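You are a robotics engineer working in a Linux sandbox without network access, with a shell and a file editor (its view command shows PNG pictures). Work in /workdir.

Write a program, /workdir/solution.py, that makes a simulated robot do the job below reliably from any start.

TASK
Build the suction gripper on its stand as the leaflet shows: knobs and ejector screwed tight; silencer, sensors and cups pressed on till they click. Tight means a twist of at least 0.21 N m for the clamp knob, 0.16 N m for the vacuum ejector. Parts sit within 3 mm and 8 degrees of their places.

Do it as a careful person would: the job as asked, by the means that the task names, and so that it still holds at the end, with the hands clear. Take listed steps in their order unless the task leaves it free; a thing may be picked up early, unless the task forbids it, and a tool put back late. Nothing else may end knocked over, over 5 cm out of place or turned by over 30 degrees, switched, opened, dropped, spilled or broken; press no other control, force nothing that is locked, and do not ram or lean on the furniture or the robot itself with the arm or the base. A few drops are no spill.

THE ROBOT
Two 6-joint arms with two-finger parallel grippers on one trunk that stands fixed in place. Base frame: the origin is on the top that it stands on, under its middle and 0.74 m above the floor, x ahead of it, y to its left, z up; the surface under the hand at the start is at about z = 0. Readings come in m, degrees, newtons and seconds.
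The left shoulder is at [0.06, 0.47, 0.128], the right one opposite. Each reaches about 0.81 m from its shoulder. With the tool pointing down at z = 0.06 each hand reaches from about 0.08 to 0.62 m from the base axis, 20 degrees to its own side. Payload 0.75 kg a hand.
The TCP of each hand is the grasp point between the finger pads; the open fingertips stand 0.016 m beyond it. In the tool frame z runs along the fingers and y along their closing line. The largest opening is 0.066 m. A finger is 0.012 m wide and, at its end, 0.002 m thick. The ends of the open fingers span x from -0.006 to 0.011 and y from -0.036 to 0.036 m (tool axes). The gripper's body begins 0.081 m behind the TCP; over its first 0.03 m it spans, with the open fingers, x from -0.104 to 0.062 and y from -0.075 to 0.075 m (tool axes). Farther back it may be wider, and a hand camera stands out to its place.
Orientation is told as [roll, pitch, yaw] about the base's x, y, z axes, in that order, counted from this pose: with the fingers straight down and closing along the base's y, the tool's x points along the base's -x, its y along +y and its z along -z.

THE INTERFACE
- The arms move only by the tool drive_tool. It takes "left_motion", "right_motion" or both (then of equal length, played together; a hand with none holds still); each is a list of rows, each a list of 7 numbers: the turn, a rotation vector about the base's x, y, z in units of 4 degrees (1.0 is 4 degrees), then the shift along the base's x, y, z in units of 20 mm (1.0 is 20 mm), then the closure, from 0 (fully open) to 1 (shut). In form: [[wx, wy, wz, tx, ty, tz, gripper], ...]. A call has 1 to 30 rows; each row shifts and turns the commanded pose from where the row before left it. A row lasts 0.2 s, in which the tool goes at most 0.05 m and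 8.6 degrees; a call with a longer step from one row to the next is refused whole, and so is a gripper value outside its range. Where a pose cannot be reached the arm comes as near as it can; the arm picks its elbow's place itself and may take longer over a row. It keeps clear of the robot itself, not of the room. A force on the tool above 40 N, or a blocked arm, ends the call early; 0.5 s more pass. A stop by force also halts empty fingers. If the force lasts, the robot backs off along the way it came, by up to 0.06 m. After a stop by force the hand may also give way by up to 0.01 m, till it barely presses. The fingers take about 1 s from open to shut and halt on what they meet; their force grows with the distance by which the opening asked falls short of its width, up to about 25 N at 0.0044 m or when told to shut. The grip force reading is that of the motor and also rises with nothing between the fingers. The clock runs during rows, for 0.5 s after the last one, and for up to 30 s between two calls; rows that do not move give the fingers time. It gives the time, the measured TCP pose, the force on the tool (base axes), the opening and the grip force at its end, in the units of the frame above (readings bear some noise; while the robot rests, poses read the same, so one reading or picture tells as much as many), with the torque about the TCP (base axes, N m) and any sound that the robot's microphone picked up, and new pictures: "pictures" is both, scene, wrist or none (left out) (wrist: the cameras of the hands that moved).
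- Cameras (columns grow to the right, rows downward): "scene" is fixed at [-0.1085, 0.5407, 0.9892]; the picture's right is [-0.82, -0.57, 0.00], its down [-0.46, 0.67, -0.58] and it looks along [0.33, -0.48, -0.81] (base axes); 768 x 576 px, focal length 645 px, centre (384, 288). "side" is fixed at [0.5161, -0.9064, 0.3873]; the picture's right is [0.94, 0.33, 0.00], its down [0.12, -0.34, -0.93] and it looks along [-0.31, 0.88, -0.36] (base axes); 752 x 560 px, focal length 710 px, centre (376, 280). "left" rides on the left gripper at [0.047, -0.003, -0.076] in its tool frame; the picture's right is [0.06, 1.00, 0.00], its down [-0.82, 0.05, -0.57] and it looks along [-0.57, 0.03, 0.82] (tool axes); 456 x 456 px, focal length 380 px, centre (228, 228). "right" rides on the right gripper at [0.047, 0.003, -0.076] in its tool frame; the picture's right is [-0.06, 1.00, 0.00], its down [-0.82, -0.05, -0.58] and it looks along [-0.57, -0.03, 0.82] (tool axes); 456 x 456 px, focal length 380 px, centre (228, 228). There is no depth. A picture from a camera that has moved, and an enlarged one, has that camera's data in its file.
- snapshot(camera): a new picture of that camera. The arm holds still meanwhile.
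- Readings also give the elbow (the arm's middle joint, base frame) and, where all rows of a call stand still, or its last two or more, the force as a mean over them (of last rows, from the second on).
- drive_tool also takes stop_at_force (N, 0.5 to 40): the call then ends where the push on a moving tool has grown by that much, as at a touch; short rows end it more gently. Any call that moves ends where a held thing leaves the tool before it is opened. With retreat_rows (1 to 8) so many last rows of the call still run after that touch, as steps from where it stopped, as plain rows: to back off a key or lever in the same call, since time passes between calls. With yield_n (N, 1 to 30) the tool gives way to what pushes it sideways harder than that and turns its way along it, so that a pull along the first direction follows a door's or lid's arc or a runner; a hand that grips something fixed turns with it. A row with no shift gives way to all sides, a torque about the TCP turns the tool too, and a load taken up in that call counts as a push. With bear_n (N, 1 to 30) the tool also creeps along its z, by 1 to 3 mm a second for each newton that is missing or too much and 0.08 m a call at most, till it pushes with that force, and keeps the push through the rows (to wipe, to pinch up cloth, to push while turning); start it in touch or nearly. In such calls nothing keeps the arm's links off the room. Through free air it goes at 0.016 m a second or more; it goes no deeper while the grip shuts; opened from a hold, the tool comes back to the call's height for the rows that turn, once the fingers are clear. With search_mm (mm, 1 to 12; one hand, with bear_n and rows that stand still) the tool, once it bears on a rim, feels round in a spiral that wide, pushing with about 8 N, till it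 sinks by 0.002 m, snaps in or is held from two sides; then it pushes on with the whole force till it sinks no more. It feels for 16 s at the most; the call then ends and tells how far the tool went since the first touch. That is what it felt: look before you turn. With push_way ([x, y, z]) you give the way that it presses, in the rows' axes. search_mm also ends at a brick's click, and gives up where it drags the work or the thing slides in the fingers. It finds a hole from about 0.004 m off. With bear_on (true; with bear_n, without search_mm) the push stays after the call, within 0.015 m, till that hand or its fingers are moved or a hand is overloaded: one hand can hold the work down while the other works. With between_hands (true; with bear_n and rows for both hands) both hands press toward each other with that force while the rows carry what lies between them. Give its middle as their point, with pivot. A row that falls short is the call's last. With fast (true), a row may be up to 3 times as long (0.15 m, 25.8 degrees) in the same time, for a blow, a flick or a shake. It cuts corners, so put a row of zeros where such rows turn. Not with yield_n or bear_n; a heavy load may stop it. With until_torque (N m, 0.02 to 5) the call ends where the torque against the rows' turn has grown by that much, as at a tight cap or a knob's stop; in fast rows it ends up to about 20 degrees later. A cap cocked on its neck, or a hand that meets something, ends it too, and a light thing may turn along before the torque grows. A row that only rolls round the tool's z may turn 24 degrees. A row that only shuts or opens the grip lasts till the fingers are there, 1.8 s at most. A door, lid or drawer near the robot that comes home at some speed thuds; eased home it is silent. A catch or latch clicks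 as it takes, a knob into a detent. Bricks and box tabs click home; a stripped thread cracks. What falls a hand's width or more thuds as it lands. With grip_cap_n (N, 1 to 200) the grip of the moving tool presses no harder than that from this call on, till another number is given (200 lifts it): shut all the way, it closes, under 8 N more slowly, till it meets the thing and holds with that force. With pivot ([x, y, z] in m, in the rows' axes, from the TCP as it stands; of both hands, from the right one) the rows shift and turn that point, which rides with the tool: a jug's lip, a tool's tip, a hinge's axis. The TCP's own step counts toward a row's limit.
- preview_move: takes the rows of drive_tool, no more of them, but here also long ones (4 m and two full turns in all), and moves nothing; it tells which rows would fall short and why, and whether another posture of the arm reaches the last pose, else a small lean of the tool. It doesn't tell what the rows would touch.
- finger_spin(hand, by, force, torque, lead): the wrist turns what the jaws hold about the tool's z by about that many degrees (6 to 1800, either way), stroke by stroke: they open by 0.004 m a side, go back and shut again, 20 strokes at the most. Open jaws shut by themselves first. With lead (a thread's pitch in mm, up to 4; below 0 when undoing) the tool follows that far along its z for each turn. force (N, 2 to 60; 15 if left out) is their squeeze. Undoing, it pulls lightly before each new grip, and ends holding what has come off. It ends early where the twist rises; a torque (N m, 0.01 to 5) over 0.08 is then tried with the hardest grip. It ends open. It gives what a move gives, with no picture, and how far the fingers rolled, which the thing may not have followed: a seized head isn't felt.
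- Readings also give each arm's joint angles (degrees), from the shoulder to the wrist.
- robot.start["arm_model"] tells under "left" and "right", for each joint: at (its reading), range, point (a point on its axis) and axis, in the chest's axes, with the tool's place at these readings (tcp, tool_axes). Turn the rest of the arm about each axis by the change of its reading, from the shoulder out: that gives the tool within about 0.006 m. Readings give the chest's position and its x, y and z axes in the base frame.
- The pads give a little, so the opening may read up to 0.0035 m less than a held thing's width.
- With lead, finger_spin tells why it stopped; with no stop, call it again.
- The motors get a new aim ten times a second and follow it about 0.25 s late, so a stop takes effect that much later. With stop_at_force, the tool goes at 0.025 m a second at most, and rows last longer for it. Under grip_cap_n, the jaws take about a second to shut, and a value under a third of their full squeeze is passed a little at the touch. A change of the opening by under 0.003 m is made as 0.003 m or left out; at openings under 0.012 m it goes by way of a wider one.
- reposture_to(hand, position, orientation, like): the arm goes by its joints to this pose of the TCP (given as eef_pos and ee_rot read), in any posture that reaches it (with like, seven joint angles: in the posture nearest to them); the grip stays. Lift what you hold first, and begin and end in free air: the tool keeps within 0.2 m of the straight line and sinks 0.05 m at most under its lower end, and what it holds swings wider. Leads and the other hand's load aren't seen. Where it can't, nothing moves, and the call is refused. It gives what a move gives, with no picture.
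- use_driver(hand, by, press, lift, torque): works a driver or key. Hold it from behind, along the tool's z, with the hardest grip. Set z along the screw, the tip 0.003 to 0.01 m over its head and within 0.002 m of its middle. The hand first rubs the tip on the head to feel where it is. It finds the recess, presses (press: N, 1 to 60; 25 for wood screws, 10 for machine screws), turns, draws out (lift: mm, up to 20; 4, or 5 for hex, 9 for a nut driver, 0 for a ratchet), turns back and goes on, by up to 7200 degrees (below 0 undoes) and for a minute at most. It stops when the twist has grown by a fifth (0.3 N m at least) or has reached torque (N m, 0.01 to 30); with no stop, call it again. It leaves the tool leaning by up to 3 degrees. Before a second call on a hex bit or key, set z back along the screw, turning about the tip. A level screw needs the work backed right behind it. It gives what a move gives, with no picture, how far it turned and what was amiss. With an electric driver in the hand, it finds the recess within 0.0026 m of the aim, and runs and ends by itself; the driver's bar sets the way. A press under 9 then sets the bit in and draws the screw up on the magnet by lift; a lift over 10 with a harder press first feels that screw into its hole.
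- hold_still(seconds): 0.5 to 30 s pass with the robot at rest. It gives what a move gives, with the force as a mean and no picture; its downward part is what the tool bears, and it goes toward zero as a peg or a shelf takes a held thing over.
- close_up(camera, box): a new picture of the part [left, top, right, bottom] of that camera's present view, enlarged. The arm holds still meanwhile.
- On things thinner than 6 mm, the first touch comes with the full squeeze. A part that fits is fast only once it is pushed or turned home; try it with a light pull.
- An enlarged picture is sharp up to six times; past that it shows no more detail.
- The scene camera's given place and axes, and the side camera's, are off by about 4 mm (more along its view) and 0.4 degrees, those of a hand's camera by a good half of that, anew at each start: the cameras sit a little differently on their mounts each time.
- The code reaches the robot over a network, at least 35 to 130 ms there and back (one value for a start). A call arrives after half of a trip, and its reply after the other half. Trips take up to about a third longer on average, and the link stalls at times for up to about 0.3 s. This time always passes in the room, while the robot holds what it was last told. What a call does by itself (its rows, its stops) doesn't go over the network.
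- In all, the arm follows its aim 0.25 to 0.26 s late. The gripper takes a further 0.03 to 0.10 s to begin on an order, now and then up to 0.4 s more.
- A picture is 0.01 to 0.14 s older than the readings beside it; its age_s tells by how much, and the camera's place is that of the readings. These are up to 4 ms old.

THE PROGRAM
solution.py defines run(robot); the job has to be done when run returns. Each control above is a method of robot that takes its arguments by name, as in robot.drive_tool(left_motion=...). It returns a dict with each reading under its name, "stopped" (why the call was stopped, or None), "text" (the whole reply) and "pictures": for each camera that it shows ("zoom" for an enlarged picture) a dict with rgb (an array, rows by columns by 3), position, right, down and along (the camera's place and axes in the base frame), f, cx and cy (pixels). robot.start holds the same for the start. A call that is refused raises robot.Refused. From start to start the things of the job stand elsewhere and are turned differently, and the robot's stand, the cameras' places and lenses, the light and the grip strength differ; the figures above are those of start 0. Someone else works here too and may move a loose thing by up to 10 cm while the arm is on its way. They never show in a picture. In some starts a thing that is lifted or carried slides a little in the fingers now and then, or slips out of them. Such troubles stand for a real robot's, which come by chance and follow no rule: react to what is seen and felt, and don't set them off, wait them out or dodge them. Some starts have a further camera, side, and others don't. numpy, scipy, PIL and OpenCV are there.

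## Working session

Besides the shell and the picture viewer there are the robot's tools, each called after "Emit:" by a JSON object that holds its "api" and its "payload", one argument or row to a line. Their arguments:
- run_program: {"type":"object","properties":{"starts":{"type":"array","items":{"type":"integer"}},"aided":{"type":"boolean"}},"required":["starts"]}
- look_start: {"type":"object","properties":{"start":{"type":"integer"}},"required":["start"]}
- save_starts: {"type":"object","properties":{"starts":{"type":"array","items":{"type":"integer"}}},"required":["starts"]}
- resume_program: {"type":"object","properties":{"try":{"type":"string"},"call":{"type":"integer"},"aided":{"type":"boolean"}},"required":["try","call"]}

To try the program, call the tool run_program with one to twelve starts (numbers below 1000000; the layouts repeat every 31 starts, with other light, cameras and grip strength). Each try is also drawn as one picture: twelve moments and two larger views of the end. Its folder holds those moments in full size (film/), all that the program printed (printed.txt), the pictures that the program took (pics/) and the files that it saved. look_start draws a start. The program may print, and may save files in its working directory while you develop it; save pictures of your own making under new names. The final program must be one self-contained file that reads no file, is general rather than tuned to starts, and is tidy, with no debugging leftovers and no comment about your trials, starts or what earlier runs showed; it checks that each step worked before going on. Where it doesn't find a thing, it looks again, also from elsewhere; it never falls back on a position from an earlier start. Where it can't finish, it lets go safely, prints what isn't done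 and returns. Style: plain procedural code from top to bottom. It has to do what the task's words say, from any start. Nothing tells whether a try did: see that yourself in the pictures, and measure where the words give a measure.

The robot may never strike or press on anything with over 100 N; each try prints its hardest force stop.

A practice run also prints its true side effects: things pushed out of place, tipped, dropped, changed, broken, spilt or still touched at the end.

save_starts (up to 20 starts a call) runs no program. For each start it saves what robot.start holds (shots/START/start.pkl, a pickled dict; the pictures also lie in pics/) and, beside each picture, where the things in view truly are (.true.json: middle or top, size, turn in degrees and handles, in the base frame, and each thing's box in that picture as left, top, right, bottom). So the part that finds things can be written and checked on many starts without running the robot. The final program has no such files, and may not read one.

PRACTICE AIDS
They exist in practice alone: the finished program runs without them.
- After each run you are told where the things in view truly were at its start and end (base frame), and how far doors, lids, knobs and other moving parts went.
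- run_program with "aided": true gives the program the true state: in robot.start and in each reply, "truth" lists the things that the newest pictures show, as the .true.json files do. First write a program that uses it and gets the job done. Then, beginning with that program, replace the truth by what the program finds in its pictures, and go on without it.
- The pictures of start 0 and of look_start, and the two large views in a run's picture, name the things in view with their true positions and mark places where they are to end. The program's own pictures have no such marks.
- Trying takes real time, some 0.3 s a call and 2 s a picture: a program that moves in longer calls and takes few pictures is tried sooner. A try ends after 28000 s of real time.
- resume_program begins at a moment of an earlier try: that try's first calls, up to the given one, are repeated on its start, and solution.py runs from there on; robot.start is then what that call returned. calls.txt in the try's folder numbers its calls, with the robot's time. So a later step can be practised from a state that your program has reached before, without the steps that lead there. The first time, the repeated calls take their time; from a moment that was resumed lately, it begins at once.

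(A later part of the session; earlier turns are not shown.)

```bash
cd /workdir && wc -l src/* dev/* && cat src/a_kin.py src/b_shape.py
```

```text
  103 src/a_kin.py
   97 src/b_shape.py
  161 src/c_fit.py
   52 src/d_models.py
   75 src/f_room.py
  164 src/g_move.py
  235 src/h_look.py
   18 dev/an2.py
    2 dev/build.sh
   28 dev/dims.py
   38 dev/exp2.py
   35 dev/exp3.py
   41 dev/exp_base.py
   27 dev/fake.py
   27 dev/fingerfit.py
   34 dev/fingerfit2.py
   39 dev/fixtures.py
   28 dev/hook.py
   47 dev/kinfit.py
   16 dev/lib.py
   15 dev/mont.py
   34 dev/standfit.py
   22 dev/standfit2.py
   22 dev/stats.py
   12 dev/table.py
   14 dev/util.py
 1386 total
import time
import numpy as np
import cv2
from scipy.spatial.transform import Rotation

DEG = np.pi / 180
MM = 0.001
EX, EY, EZ = np.eye(3)
SIDES = ("left", "right")


# ---------------------------------------------------------------- poses (4 x 4 matrices, metres)

def unit(v):
    return v / max(np.linalg.norm(v), 1e-12)


def turn(rotvec):
    return cv2.Rodrigues(np.asarray(rotvec, float))[0]


def rotvec(R):
    return Rotation.from_matrix(R[:3, :3]).as_rotvec()


def rot_y(a):
    c, s = np.cos(a), np.sin(a)
    return np.array([[c, 0, s], [0, 1, 0], [-s, 0, c]])


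def rot_z(a):
    c, s = np.cos(a), np.sin(a)
    return np.array([[c, -s, 0], [s, c, 0], [0, 0, 1]])


def pose(p=(0, 0, 0), R=None):
    T = np.eye(4)
    T[:3, 3] = p
    if R is not None:
        T[:3, :3] = R
    return T


def inv(T):
    return pose(-T[:3, :3].T @ T[:3, 3], T[:3, :3].T)


def apply(T, P):
    return np.asarray(P, float) @ T[:3, :3].T + T[:3, 3]


def shifted(T, d):
    return pose(T[:3, 3] + d, T[:3, :3])


def wrap(a):
    return (a + np.pi) % (2 * np.pi) - np.pi


def between(A, B, s):
    return pose(A[:3, 3] + s * (B[:3, 3] - A[:3, 3]), turn(s * rotvec(B[:3, :3] @ A[:3, :3].T)) @ A[:3, :3])


DOWN = np.diag([-1.0, 1.0, -1.0])

# ---------------------------------------------------------------- arm kinematics

SHOULDER = {"left": np.array([0.06, 0.47, 0.128]), "right": np.array([0.06, -0.47, 0.128])}
UPPER, FORE, HAND, CRANK = 0.30594, 0.3, 0.1998, np.arctan(0.2)
Q_LOW = np.array([-175, -104, 2, -175, -105, -175]) * DEG
Q_HIGH = np.array([175, 70, 178, 175, 126, 175]) * DEG


def arm_points(side, q):
    """Elbow and wrist centre."""
    out = np.array([np.cos(q[0]), np.sin(q[0]), 0])
    elbow = SHOULDER[side] + UPPER * (np.sin(q[1] + CRANK) * out + np.cos(q[1] + CRANK) * EZ)
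    return elbow, elbow + FORE * (np.sin(q[1] + q[2]) * out + np.cos(q[1] + q[2]) * EZ)


def forward(side, q):
    R = rot_z(q[0]) @ rot_y(q[1] + q[2]) @ rot_z(q[3]) @ rot_y(q[4]) @ rot_z(q[5])
    return pose(arm_points(side, q)[1] + HAND * R[:, 2], R)


def inverse(side, T):
    """Joint angles for a tool pose (elbow up, wrist bent down), or None beyond reach."""
    w = T[:3, 3] - HAND * T[:3, 2] - SHOULDER[side]
    r, d = np.hypot(w[0], w[1]), np.linalg.norm(w)
    if not 0.05 < d < UPPER + FORE - 1e-4:
        return None
    upper = np.arctan2(r, w[2]) - np.arccos((UPPER ** 2 + d * d - FORE ** 2) / (2 * UPPER * d))
    fore = np.arctan2(r - UPPER * np.sin(upper), w[2] - UPPER * np.cos(upper))
    waist = np.arctan2(w[1], w[0])
    W = (rot_z(waist) @ rot_y(fore)).T @ T[:3, :3]
    return np.array([waist, upper - CRANK, fore - upper + CRANK, np.arctan2(W[1, 2], W[0, 2]),
                     np.arccos(np.clip(W[2, 2], -1, 1)), np.arctan2(W[2, 1], -W[2, 0])])


def read_pose(reply, side):
    R = Rotation.from_euler("xyz", reply[side + "_ee_rot"], degrees=True).as_matrix()
    return pose(reply[side + "_eef_pos"], R @ DOWN)


# ---------------------------------------------------------------- shapes (given in mm)

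def lathe(colour, profile, x=0, y=0):
    """A turned body: (z, radius) corners from the bottom up."""
    out = [("ring", x, y, z, r) for z, r in profile if r > 0]
    return out + [("cone", x, y, a[0], b[0], a[1], b[1], colour)
                  for a, b in zip(profile, profile[1:]) if b[0] > a[0]]


def rod(colour, z0, z1, r, x=0, y=0):
    return lathe(colour, [(z0, r), (z1, r)], x, y)


def loop(corners):
    return [("line", *a, *b) for a, b in zip(corners, corners[1:] + corners[:1])]


def oblong(z, hx, hy, x=0, y=0):
    return loop([(x - hx, y - hy, z), (x + hx, y - hy, z), (x + hx, y + hy, z), (x - hx, y + hy, z)])


def block(colour, z0, z1, hx, hy, x=0, y=0):
    posts = [("line", x + a, y + b, z0, x + a, y + b, z1) for a in (-hx, hx) for b in (-hy, hy)]
    return [("box", x, y, z0, z1, hx, hy, colour)] + oblong(z0, hx, hy, x, y) + oblong(z1, hx, hy, x, y) + posts


def shape(items):
    model = {}
    for kind, n in (("cone", 6), ("box", 6), ("ring", 4), ("line", 6)):
        model[kind] = np.array([i[1:n + 1] for i in items if i[0] == kind], float).reshape(-1, n) * MM
    model["colour"] = [i[7] for kind in ("cone", "box") for i in items if i[0] == kind]
    return model


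def moved(items, dx, dy, dz):
    """The same items, shifted."""
    steps = {"cone": (dx, dy, dz, dz), "box": (dx, dy, dz, dz), "ring": (dx, dy, dz), "line": (dx, dy, dz) * 2}
    return [(i[0], *np.add(i[1:1 + len(steps[i[0]])], steps[i[0]]), *i[1 + len(steps[i[0]]):]) for i in items]


def spread(lengths, step, least):
    """Sample evenly along several edges: each sample's edge and its fraction along it."""
    n = np.clip(np.ceil(lengths / step - 0.013), least, 60).astype(int)
    edge = np.repeat(np.arange(len(n)), n)
    return edge, (np.arange(n.sum()) - np.repeat(np.cumsum(n) - n, n) + 0.5) / n[edge]


def outline(model, eye, step):
    """Points and tangents on all edges and contours of a shape, as seen from the eye."""
    x, y, z0, z1, r0, r1 = model["cone"].T
    dx, dy = eye[0] - x, eye[1] - y
    graze = (r0 + (r1 - r0) * (eye[2] - z0) / (z1 - z0)) / np.maximum(np.hypot(dx, dy), 1e-9)
    lines = [model["line"]]
    for sign in (1, -1):
        a = np.arctan2(dy, dx) + sign * np.arccos(np.clip(graze, -1, 1))
        c, s = np.cos(a), np.sin(a)
        lines.append(np.c_[x + r0 * c, y + r0 * s, z0, x + r1 * c, y + r1 * s, z1][abs(graze) < 0.98])
    lines = np.vstack(lines)
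    span = lines[:, 3:] - lines[:, :3]
    e, s = spread(np.linalg.norm(span, axis=1), step, 1)
    ring, a = spread(2 * np.pi * model["ring"][:, 3], step, 8)
    ring, a = model["ring"][ring], 2 * np.pi * a
    P = np.vstack([lines[e, :3] + (0.04 + 0.92 * s)[:, None] * span[e],
                   ring[:, :3] + ring[:, 3:] * np.c_[np.cos(a), np.sin(a), 0 * a]])
    T = np.vstack([span[e], np.c_[-np.sin(a), np.cos(a), 0 * a]])
    return P, T / np.linalg.norm(T, axis=1, keepdims=True)


def slab(origin, way, low, high):
    with np.errstate(divide="ignore", invalid="ignore"):
        a, b = (low - origin) / way, (high - origin) / way
    return np.minimum(a, b), np.maximum(a, b)


def hidden(model, eye, P, grow=-0.1 * MM):
    """Which points the shape hides from the eye."""
    D = (P - eye).astype(np.float32)
    dx, dy, dz = D[:, :1], D[:, 1:2], D[:, 2:] + np.float32(1e-9)
    out = np.zeros(len(P), bool)
    if len(model["cone"]):
        x, y, z0, z1, r0, r1 = (model["cone"] - [eye[0], eye[1], eye[2], eye[2], -grow, -grow]).T.astype(np.float32)
        t0, t1 = slab(0, dz, z0 - grow / 2, z1 + grow / 2)
        t0, t1 = np.maximum(t0, 0), np.minimum(t1, 1)
        k = (r1 - r0) / (z1 - z0)
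        r, dr = r0 - k * z0, k * dz
        a = dx * dx + dy * dy - dr * dr
        nearest = np.clip((dx * x + dy * y + r * dr) / np.where(abs(a) < 1e-12, 1e-12, a), t0, t1)
        inside = [(t * dx - x) ** 2 + (t * dy - y) ** 2 < (r + t * dr) ** 2 for t in (t0, t1, nearest)]
        out |= ((t0 < t1) & (inside[0] | inside[1] | inside[2])).any(1)
    if len(model["box"]):
        x, y, z0, z1, hx, hy = (model["box"] + [0, 0, -grow, grow, grow, grow]).T
        spans = slab(eye[0], dx, x - hx, x + hx), slab(eye[1], dy, y - hy, y + hy), slab(eye[2], dz, z0, z1)
        t0 = np.maximum(np.maximum(spans[0][0], spans[1][0]), np.maximum(spans[2][0], 0))
        out |= (t0 < np.minimum(np.minimum(spans[0][1], spans[1][1]), np.minimum(spans[2][1], 1))).any(1)
    return out
```

```bash
cd /workdir && cat src/c_fit.py src/d_models.py src/f_room.py
```

```text
# ---------------------------------------------------------------- fitting shapes to pictures

def project(view, P):
    """Pixels (as array indices) and depths of points."""
    Q = (np.atleast_2d(P) - view["T"][:3, 3]) @ view["T"][:3, :3]
    depth = np.maximum(Q[:, 2], 1e-3)
    return Q[:, :2] / depth[:, None] * view["f"] + view["c"], depth


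def sight(view, px):
    """The line of sight through pixels, scaled to unit depth."""
    px = (np.atleast_2d(px) - view["c"]) / view["f"]
    return np.c_[px, np.ones(len(px))] @ view["T"][:3, :3].T


def on_level(view, px, z):
    way = sight(view, px)
    return view["T"][:3, 3] + way * ((z - view["T"][2, 3]) / np.minimum(way[:, 2], -1e-3))[:, None]


def in_sight(view, px, margin=3):
    h, w = view["free"].shape
    ok = (px[:, 0] > margin) & (px[:, 0] < w - 1 - margin) & (px[:, 1] > margin) & (px[:, 1] < h - 1 - margin)
    ok[ok] = view["free"][px[ok, 1].round().astype(int), px[ok, 0].round().astype(int)] > 0
    return ok


def seen_edges(view, model, T, others=(), gap=5):
    """Visible edge samples of a shape at pose T, about gap pixels apart, in the shape's frame."""
    eye = apply(inv(T), view["T"][:3, 3])
    P, along = outline(model, eye, gap * np.linalg.norm(eye) / view["f"])
    keep = in_sight(view, project(view, apply(T, P))[0])
    P, along = P[keep], along[keep]
    keep = ~hidden(model, eye, P)
    for other, place in others:
        back = inv(place)
        keep[keep] = ~hidden(other, apply(back, view["T"][:3, 3]), apply(back @ T, P[keep]), 0.7 * MM)
    return P[keep], along[keep]


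def edge_normals(view, T, P, along):
    px = project(view, apply(T, P))[0]
    way = project(view, apply(T, P + 1e-4 * along))[0] - px
    way /= np.maximum(np.linalg.norm(way, axis=1, keepdims=True), 1e-9)
    return px, np.c_[-way[:, 1], way[:, 0]]


def find_edges(view, px, normal, reach):
    """For each sample the likeliest picture edge along its normal: offset and strength (0 to 1)."""
    half = int(np.ceil(2.2 * reach)) + 2
    s = np.arange(-half, half + 1, dtype=np.float32)
    profile = 0
    for aside in (-1.3, 0, 1.3):
        x = px[:, :1] + aside * normal[:, 1:] + s * normal[:, :1]
        y = px[:, 1:] - aside * normal[:, :1] + s * normal[:, 1:]
        profile = profile + cv2.remap(view["tone"], x.astype(np.float32), y.astype(np.float32), cv2.INTER_LINEAR,
                                      borderMode=cv2.BORDER_REPLICATE)
    slope = np.sqrt((((profile[:, 2:] - profile[:, :-2]) / 6) ** 2).sum(2))
    mid = slope[:, 1:-1]
    strength = np.clip((mid - view["grain"]) / (mid + 6), 0, 1) * ((mid >= slope[:, :-2]) & (mid > slope[:, 2:]))
    best = np.argmax(strength ** 2 * np.exp(-0.5 * (s[2:-2] / reach) ** 2), axis=1)
    row = np.arange(len(px))
    a, b, c = slope[row, best], slope[row, best + 1], slope[row, best + 2]
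    return s[2:-2][best] + np.clip(0.5 * (a - c) / np.minimum(a - 2 * b + c, -1e-6), -0.5, 0.5), strength[row, best]


def belief(centre, shift, spin, axes=np.eye(3)):
    """How far a pose may be off: mm along and degrees about the given axes, turning about centre."""
    rows = np.zeros((6, 6))
    rows[:3, :3] = axes.T / (np.ones(3) * shift * MM)[:, None]
    rows[3:, 3:] = axes.T / (np.ones(3) * spin * DEG)[:, None]
    return np.asarray(centre, float), rows.T @ rows


def nudged(T, centre, x):
    R = turn(x[3:])
    return pose(centre + x[:3] + R @ (T[:3, 3] - centre), R @ T[:3, :3])


def fit(views, model, start, prior, others=(), reaches=(5, 3, 2, 1.2, 1.2), mean=None):
    """Pull a shape's edges onto the pictures' edges. Gives the pose, how well it agrees (0 to 1),
    the number of samples and the information matrix."""
    centre, info = prior
    mean = start if mean is None else mean
    R = start[:3, :3] @ mean[:3, :3].T
    x = np.r_[start[:3, 3] - centre - R @ (mean[:3, 3] - centre), rotvec(R)]
    T, agree, count, H = start, 0, 0, info
    for reach in reaches:
        found = []
        for view in views:
            P, along = seen_edges(view, model, T, others)
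            if len(P) > 3:
                px, normal = edge_normals(view, T, P, along)
                offset, strength = find_edges(view, px, normal, reach)
                found.append((view, P, px + offset[:, None] * normal, normal, strength))
        if not found:
            return T, 0, 0, info
        for _ in range(3):
            H, g, good = info.copy(), -info @ x, []
            for view, P, target, normal, strength in found:
                W = apply(T, P)
                px, depth = project(view, W)
                miss = ((target - px) * normal).sum(1)
                slope = np.c_[normal * view["f"], -((px - view["c"]) * normal).sum(1)] / depth[:, None]
                slope = slope @ view["T"][:3, :3].T
                J = np.c_[slope, np.cross(W - centre - x[:3], slope)]
                weight = strength / (1 + (miss / (0.6 * reach)) ** 2) ** 2 / (0.5 + 0.5 * reach) ** 2
                H += J.T @ (J * weight[:, None])
                g += J.T @ (weight * miss)
                good.append(np.minimum(2 * strength, 1) * np.exp(-0.5 * (miss / 1.0) ** 2))
            x = x + np.linalg.solve(H, g)
            T = nudged(mean, centre, x)
        good = np.concatenate(good)
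        agree, count = good.mean(), len(good)
    return T, agree, count, H


def edge_maps(view):
    """Blurred edge strength in eight directions, at half size."""
    if "maps" not in view:
        small = cv2.pyrDown(view["tone"])
        gx, gy = cv2.Sobel(small, -1, 1, 0, scale=0.125), cv2.Sobel(small, -1, 0, 1, scale=0.125)
        xx, xy, yy = (gx * gx).sum(2), (gx * gy).sum(2), (gy * gy).sum(2)
        size, angle = np.sqrt(xx + yy), 0.5 * np.arctan2(2 * xy, xx - yy)
        size = np.clip((size - view["grain"]) / (size + 8), 0, 1) * (view["free"][::2, ::2] > 0)
        view["maps"] = np.array([cv2.GaussianBlur(size * (np.cos(angle - k * np.pi / 8) ** 8 - 0.2), (0, 0), 0.8)
                                 for k in range(8)], np.float32)
    return view["maps"]


def slide(view, model, T, radius, others=(), keep=1):
    """Shift a shape across the picture to where its edges match best: a list of (score, pose)."""
    P, along = seen_edges(view, model, T, others, gap=8)
    if len(P) < 8:
        return []
    pick = np.linspace(0, len(P) - 1, min(len(P), 260)).astype(int)
    px, normal = edge_normals(view, T, P[pick], along[pick])
    r = int(radius / 2) + 1
    maps = np.pad(edge_maps(view), ((0, 0), (r, r), (r, r)))
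    score = np.zeros((2 * r + 1, 2 * r + 1), np.float32)
    way = np.round(np.arctan2(normal[:, 1], normal[:, 0]) * 8 / np.pi).astype(int) % 8
    for (u, v), k in zip(np.round(px / 2).astype(int), way):
        score += maps[k, v:v + 2 * r + 1, u:u + 2 * r + 1]
    middle = apply(T, P.mean(0))
    at, depth = project(view, middle)
    out = []
    for _ in range(keep):
        v, u = np.unravel_index(score.argmax(), score.shape)
        step = (sight(view, at + [2 * (u - r), 2 * (v - r)]) - sight(view, at))[0] * depth[0]
        out.append((score[v, u] / len(px), shifted(T, step)))
        cv2.circle(score, (int(u), int(v)), 4, -1e3, -1)
    return out


def tone_of(rgb):
    """Brightness and two colour differences, and the grain of their gradients."""
    tone = cv2.transform(rgb.astype(np.float32), np.array([[0.3, 0.5, 0.2], [0.8, -0.8, 0], [0.4, 0.4, -0.8]]))
    tone = cv2.GaussianBlur(tone, (0, 0), 0.6)
    return tone, 0.6 * float(np.median(np.linalg.norm(tone[::3, 2::3] - tone[::3, :-2:3], axis=2))) + 0.3


# ---------------------------------------------------------------- the fixtures, the parts and the hand (mm)

PAIR = (1, -1)
STAND = shape(
    block("grey", 0, 12, 79.1, 124.1) + rod("black", 12, 35.1, 30.9) + oblong(12.2, 6.6, 60, -68, 0)
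    + [i for s in PAIR for i in lathe("steel", [(35.1, 3.9), (44, 3.9), (46.1, 2.5)], 0, 21 * s)
       + block("black", 12, 35.8, 14.8, 9.8, 0, 85 * s)]
    + [i for s in PAIR for t in PAIR for i in rod("black", 12, 55.5, 6.8, 58 * t, 85 * s)
       + [("ring", 68 * t, 113 * s, 12.8, 4.5)]])
TRAY = shape(
    block("wood", 0, 14, 89, 120) + [("ring", 80 * t, 110 * s, 14.8, 4.5) for s in PAIR for t in PAIR]
    + [i for y in (-90, -30, 30, 90) for i in rod("steel", 14, 20, 3, -64.5, y) + rod("steel", 14, 21, 4, 0, y)]
    + rod("steel", 14, 20, 3, 64.5, 30) + rod("steel", 14, 21, 4.2, 64.5, 90)
    + [("ring", 64.5, y, 14, 6) for y in (-90, -30)])
LEAFLET = shape(loop([(0, -209, 2), (0, 209, 2), (150.6, 209, 262.3), (150.6, -209, 262.3)]))
LEAFLET_BULK = [(shape(block("white", 0, 302, 6, 211, 5, 0)), pose(R=rot_y(30 * DEG))),
                (shape(block("white", 0, 12, 110, 211, 115, 0) + block("white", 0, 110, 60, 211, 135, 0)), pose())]
TRUNK = shape(rod("robot", 0, 45, 56) + rod("robot", 45, 110, 46) + rod("robot", 110, 800, 30, -8, 0)
              + [i for s in PAIR for i in rod("robot", 0, 12, 104, 60, 470 * s) + rod("robot", 12, 78, 56, 60, 470 * s)
                 + rod("robot", 78, 160, 42, 60, 470 * s) + block("robot", 0, 45, 80, 52, -60, 470 * s)])


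def finger_edges(width):
    return shape([line for s in PAIR for y in [s * width / MM / 2] for line in (
        ("line", 9, y, 16, -1.4, y, 16), ("line", 9, y, 16, 17.4, y + 2.24 * s, -12),
        ("line", -1.4, y, 16, -10.4, y + 2.24 * s, -12))])


def finger_corners(width, s):
    corners = np.array([(9, 0, 16), (-1.4, 0, 16), (9, 2, 16), (23, 5, -36), (25, 5, -46), (25, 22, -46),
                        (19, 18, -24), (-27, 5, -40), (-27, 22, -40), (-20, 5, -75), (20, 5, -60), (20, 22, -60)])
    return (corners * MM + [0, width / 2, 0]) * [1, s, 1]


def finger_cloud():
    """Points on one finger, y counted from its gripping face."""
    points = []
    for back in (0, 3, 6, 10, 14, 19, 25, 32, 40, 48, 56, 66, 78, 90):
        low, high = (-1.4 - 0.45 * back, 9 + 0.28 * back) if back < 60 else (-27, 27) if back < 70 else (-20, 20)
        for x in np.linspace(low, high, 4 if back < 12 else 6):
            points += [(x, 0.08 * min(back, 60), 16 - back), (x, min(1.5 + 0.42 * back, 23), 16 - back)]
    return np.array(points) * MM


FINGER = finger_cloud()
PALM = np.array([(x, y, -92, 12) for x in (-8, 8) for y in range(-66, 67, 12)]
                + [(x, y, -101, 6) for x in (-30, 30) for y in range(-60, 61, 15)]
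                + [(52, 0, -84, 14), (38, 0, -93, 8), (-8, 0, -130, 36), (-8, 0, -165, 36), (0, 0, -200, 40)]
                + [(x, y, z, 11) for x, z in ((-101, -112), (-109, -126), (-86, -122), (-72, -133), (-55, -142))
                   for y in (-15, 0, 15)]) * MM


# ---------------------------------------------------------------- what the program knows, and clearances

S = {}


def fixtures():
    return [(STAND, S["stand"]), (TRAY, S["tray"])]


def solids(things):
    """All cones and boxes of some placed shapes: centres, axes, half sizes, roundness and reach."""
    centres, axes, halves, rounds = [], [], [], []
    for model, T in things:
        for rows, is_round in ((model["cone"], True), (model["box"], False)):
            half = rows[:, 4:].max(1, initial=0)[:, None] * [1, 1] if is_round else rows[:, 4:]
            centres.append(apply(T, np.c_[rows[:, :2], rows[:, 2:4].mean(1)]))
            halves.append(np.c_[half, (rows[:, 3] - rows[:, 2]) / 2])
            axes += [T[:3, :3]] * len(rows)
            rounds += [is_round] * len(rows)
    centres, axes, halves = np.vstack(centres), np.array(axes), np.vstack(halves)
    return centres, axes, halves, np.array(rounds), np.einsum("mij,mj->mi", abs(axes), halves)


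def room(but=()):
    """Everything that a hand has to keep off, except the given parts."""
    things = fixtures() + [(TRUNK, pose())] + [(model, S["leaflet"] @ T) for model, T in LEAFLET_BULK]
    return solids(things + [(KINDS[p["kind"]]["bulk"], p["T"]) for p in S["parts"] if all(p is not b for b in but)])


def distance(space, P, radius=0.0, far=0.03):
    """The least gap between balls round the points P and the solids of a room."""
    centres, axes, halves, rounds, reach = space
    pad = far + np.max(radius)
    near = ((centres + reach > P.min(0) - pad) & (centres - reach < P.max(0) + pad)).all(1)
    if not near.any():
        return far
    local = abs((P[None] - centres[near, None]) @ axes[near])
    out = local - halves[near, None]
    rings = rounds[near]
    out[rings, :, 0] = np.hypot(local[rings, :, 0], local[rings, :, 1]) - halves[near][rings, :1]
    out[rings, :, 1] = -1
    gaps = np.sqrt((np.maximum(out, 0) ** 2).sum(2)) + np.minimum(out.max(2), 0)
    return min(far, float((gaps - radius).min()))


def finger_points(width):
    one = FINGER + [0, width / 2, 0]
    return np.vstack([one, one * [1, -1, 1]])


def finger_gap(space, T, width):
    return distance(space, apply(T, finger_points(width)))


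def body_gap(space, side, T, q):
    """The least gap of the hand's body and the forearm to the room, the table, the upper arm and the other hand."""
    elbow, wrist = arm_points(side, q)
    palm, radius = apply(T, PALM[:, :3]), PALM[:, 3]
    forearm = wrist + np.linspace(0.15, 1, 7)[:, None] * (elbow - wrist)
    upper = SHOULDER[side] + np.linspace(0.15, 0.7, 6)[:, None] * (elbow - SHOULDER[side])
    other = apply(S["at"]["left" if side == "right" else "right"], [[0, 0, -0.11]])
    return min(distance(space, palm, radius), distance(space, forearm, 0.035), (palm[:, 2] - radius).min(),
               (np.linalg.norm(palm[:, None] - upper, axis=2) - radius[:, None]).min() - 0.03,
               (np.linalg.norm(palm - other, axis=1) - radius).min() - 0.13)


def reach(side, T, spare=3 * DEG):
    """Joint angles for a true tool pose, if the arm gets there with room to spare."""
    q = inverse(side, T)
    if q is None or q[2] < 29 * DEG or q[4] < 18 * DEG:
        return None
    read = q - S["offsets"][side]
    return q if (read > Q_LOW + spare).all() and (read < Q_HIGH - spare).all() else None
```

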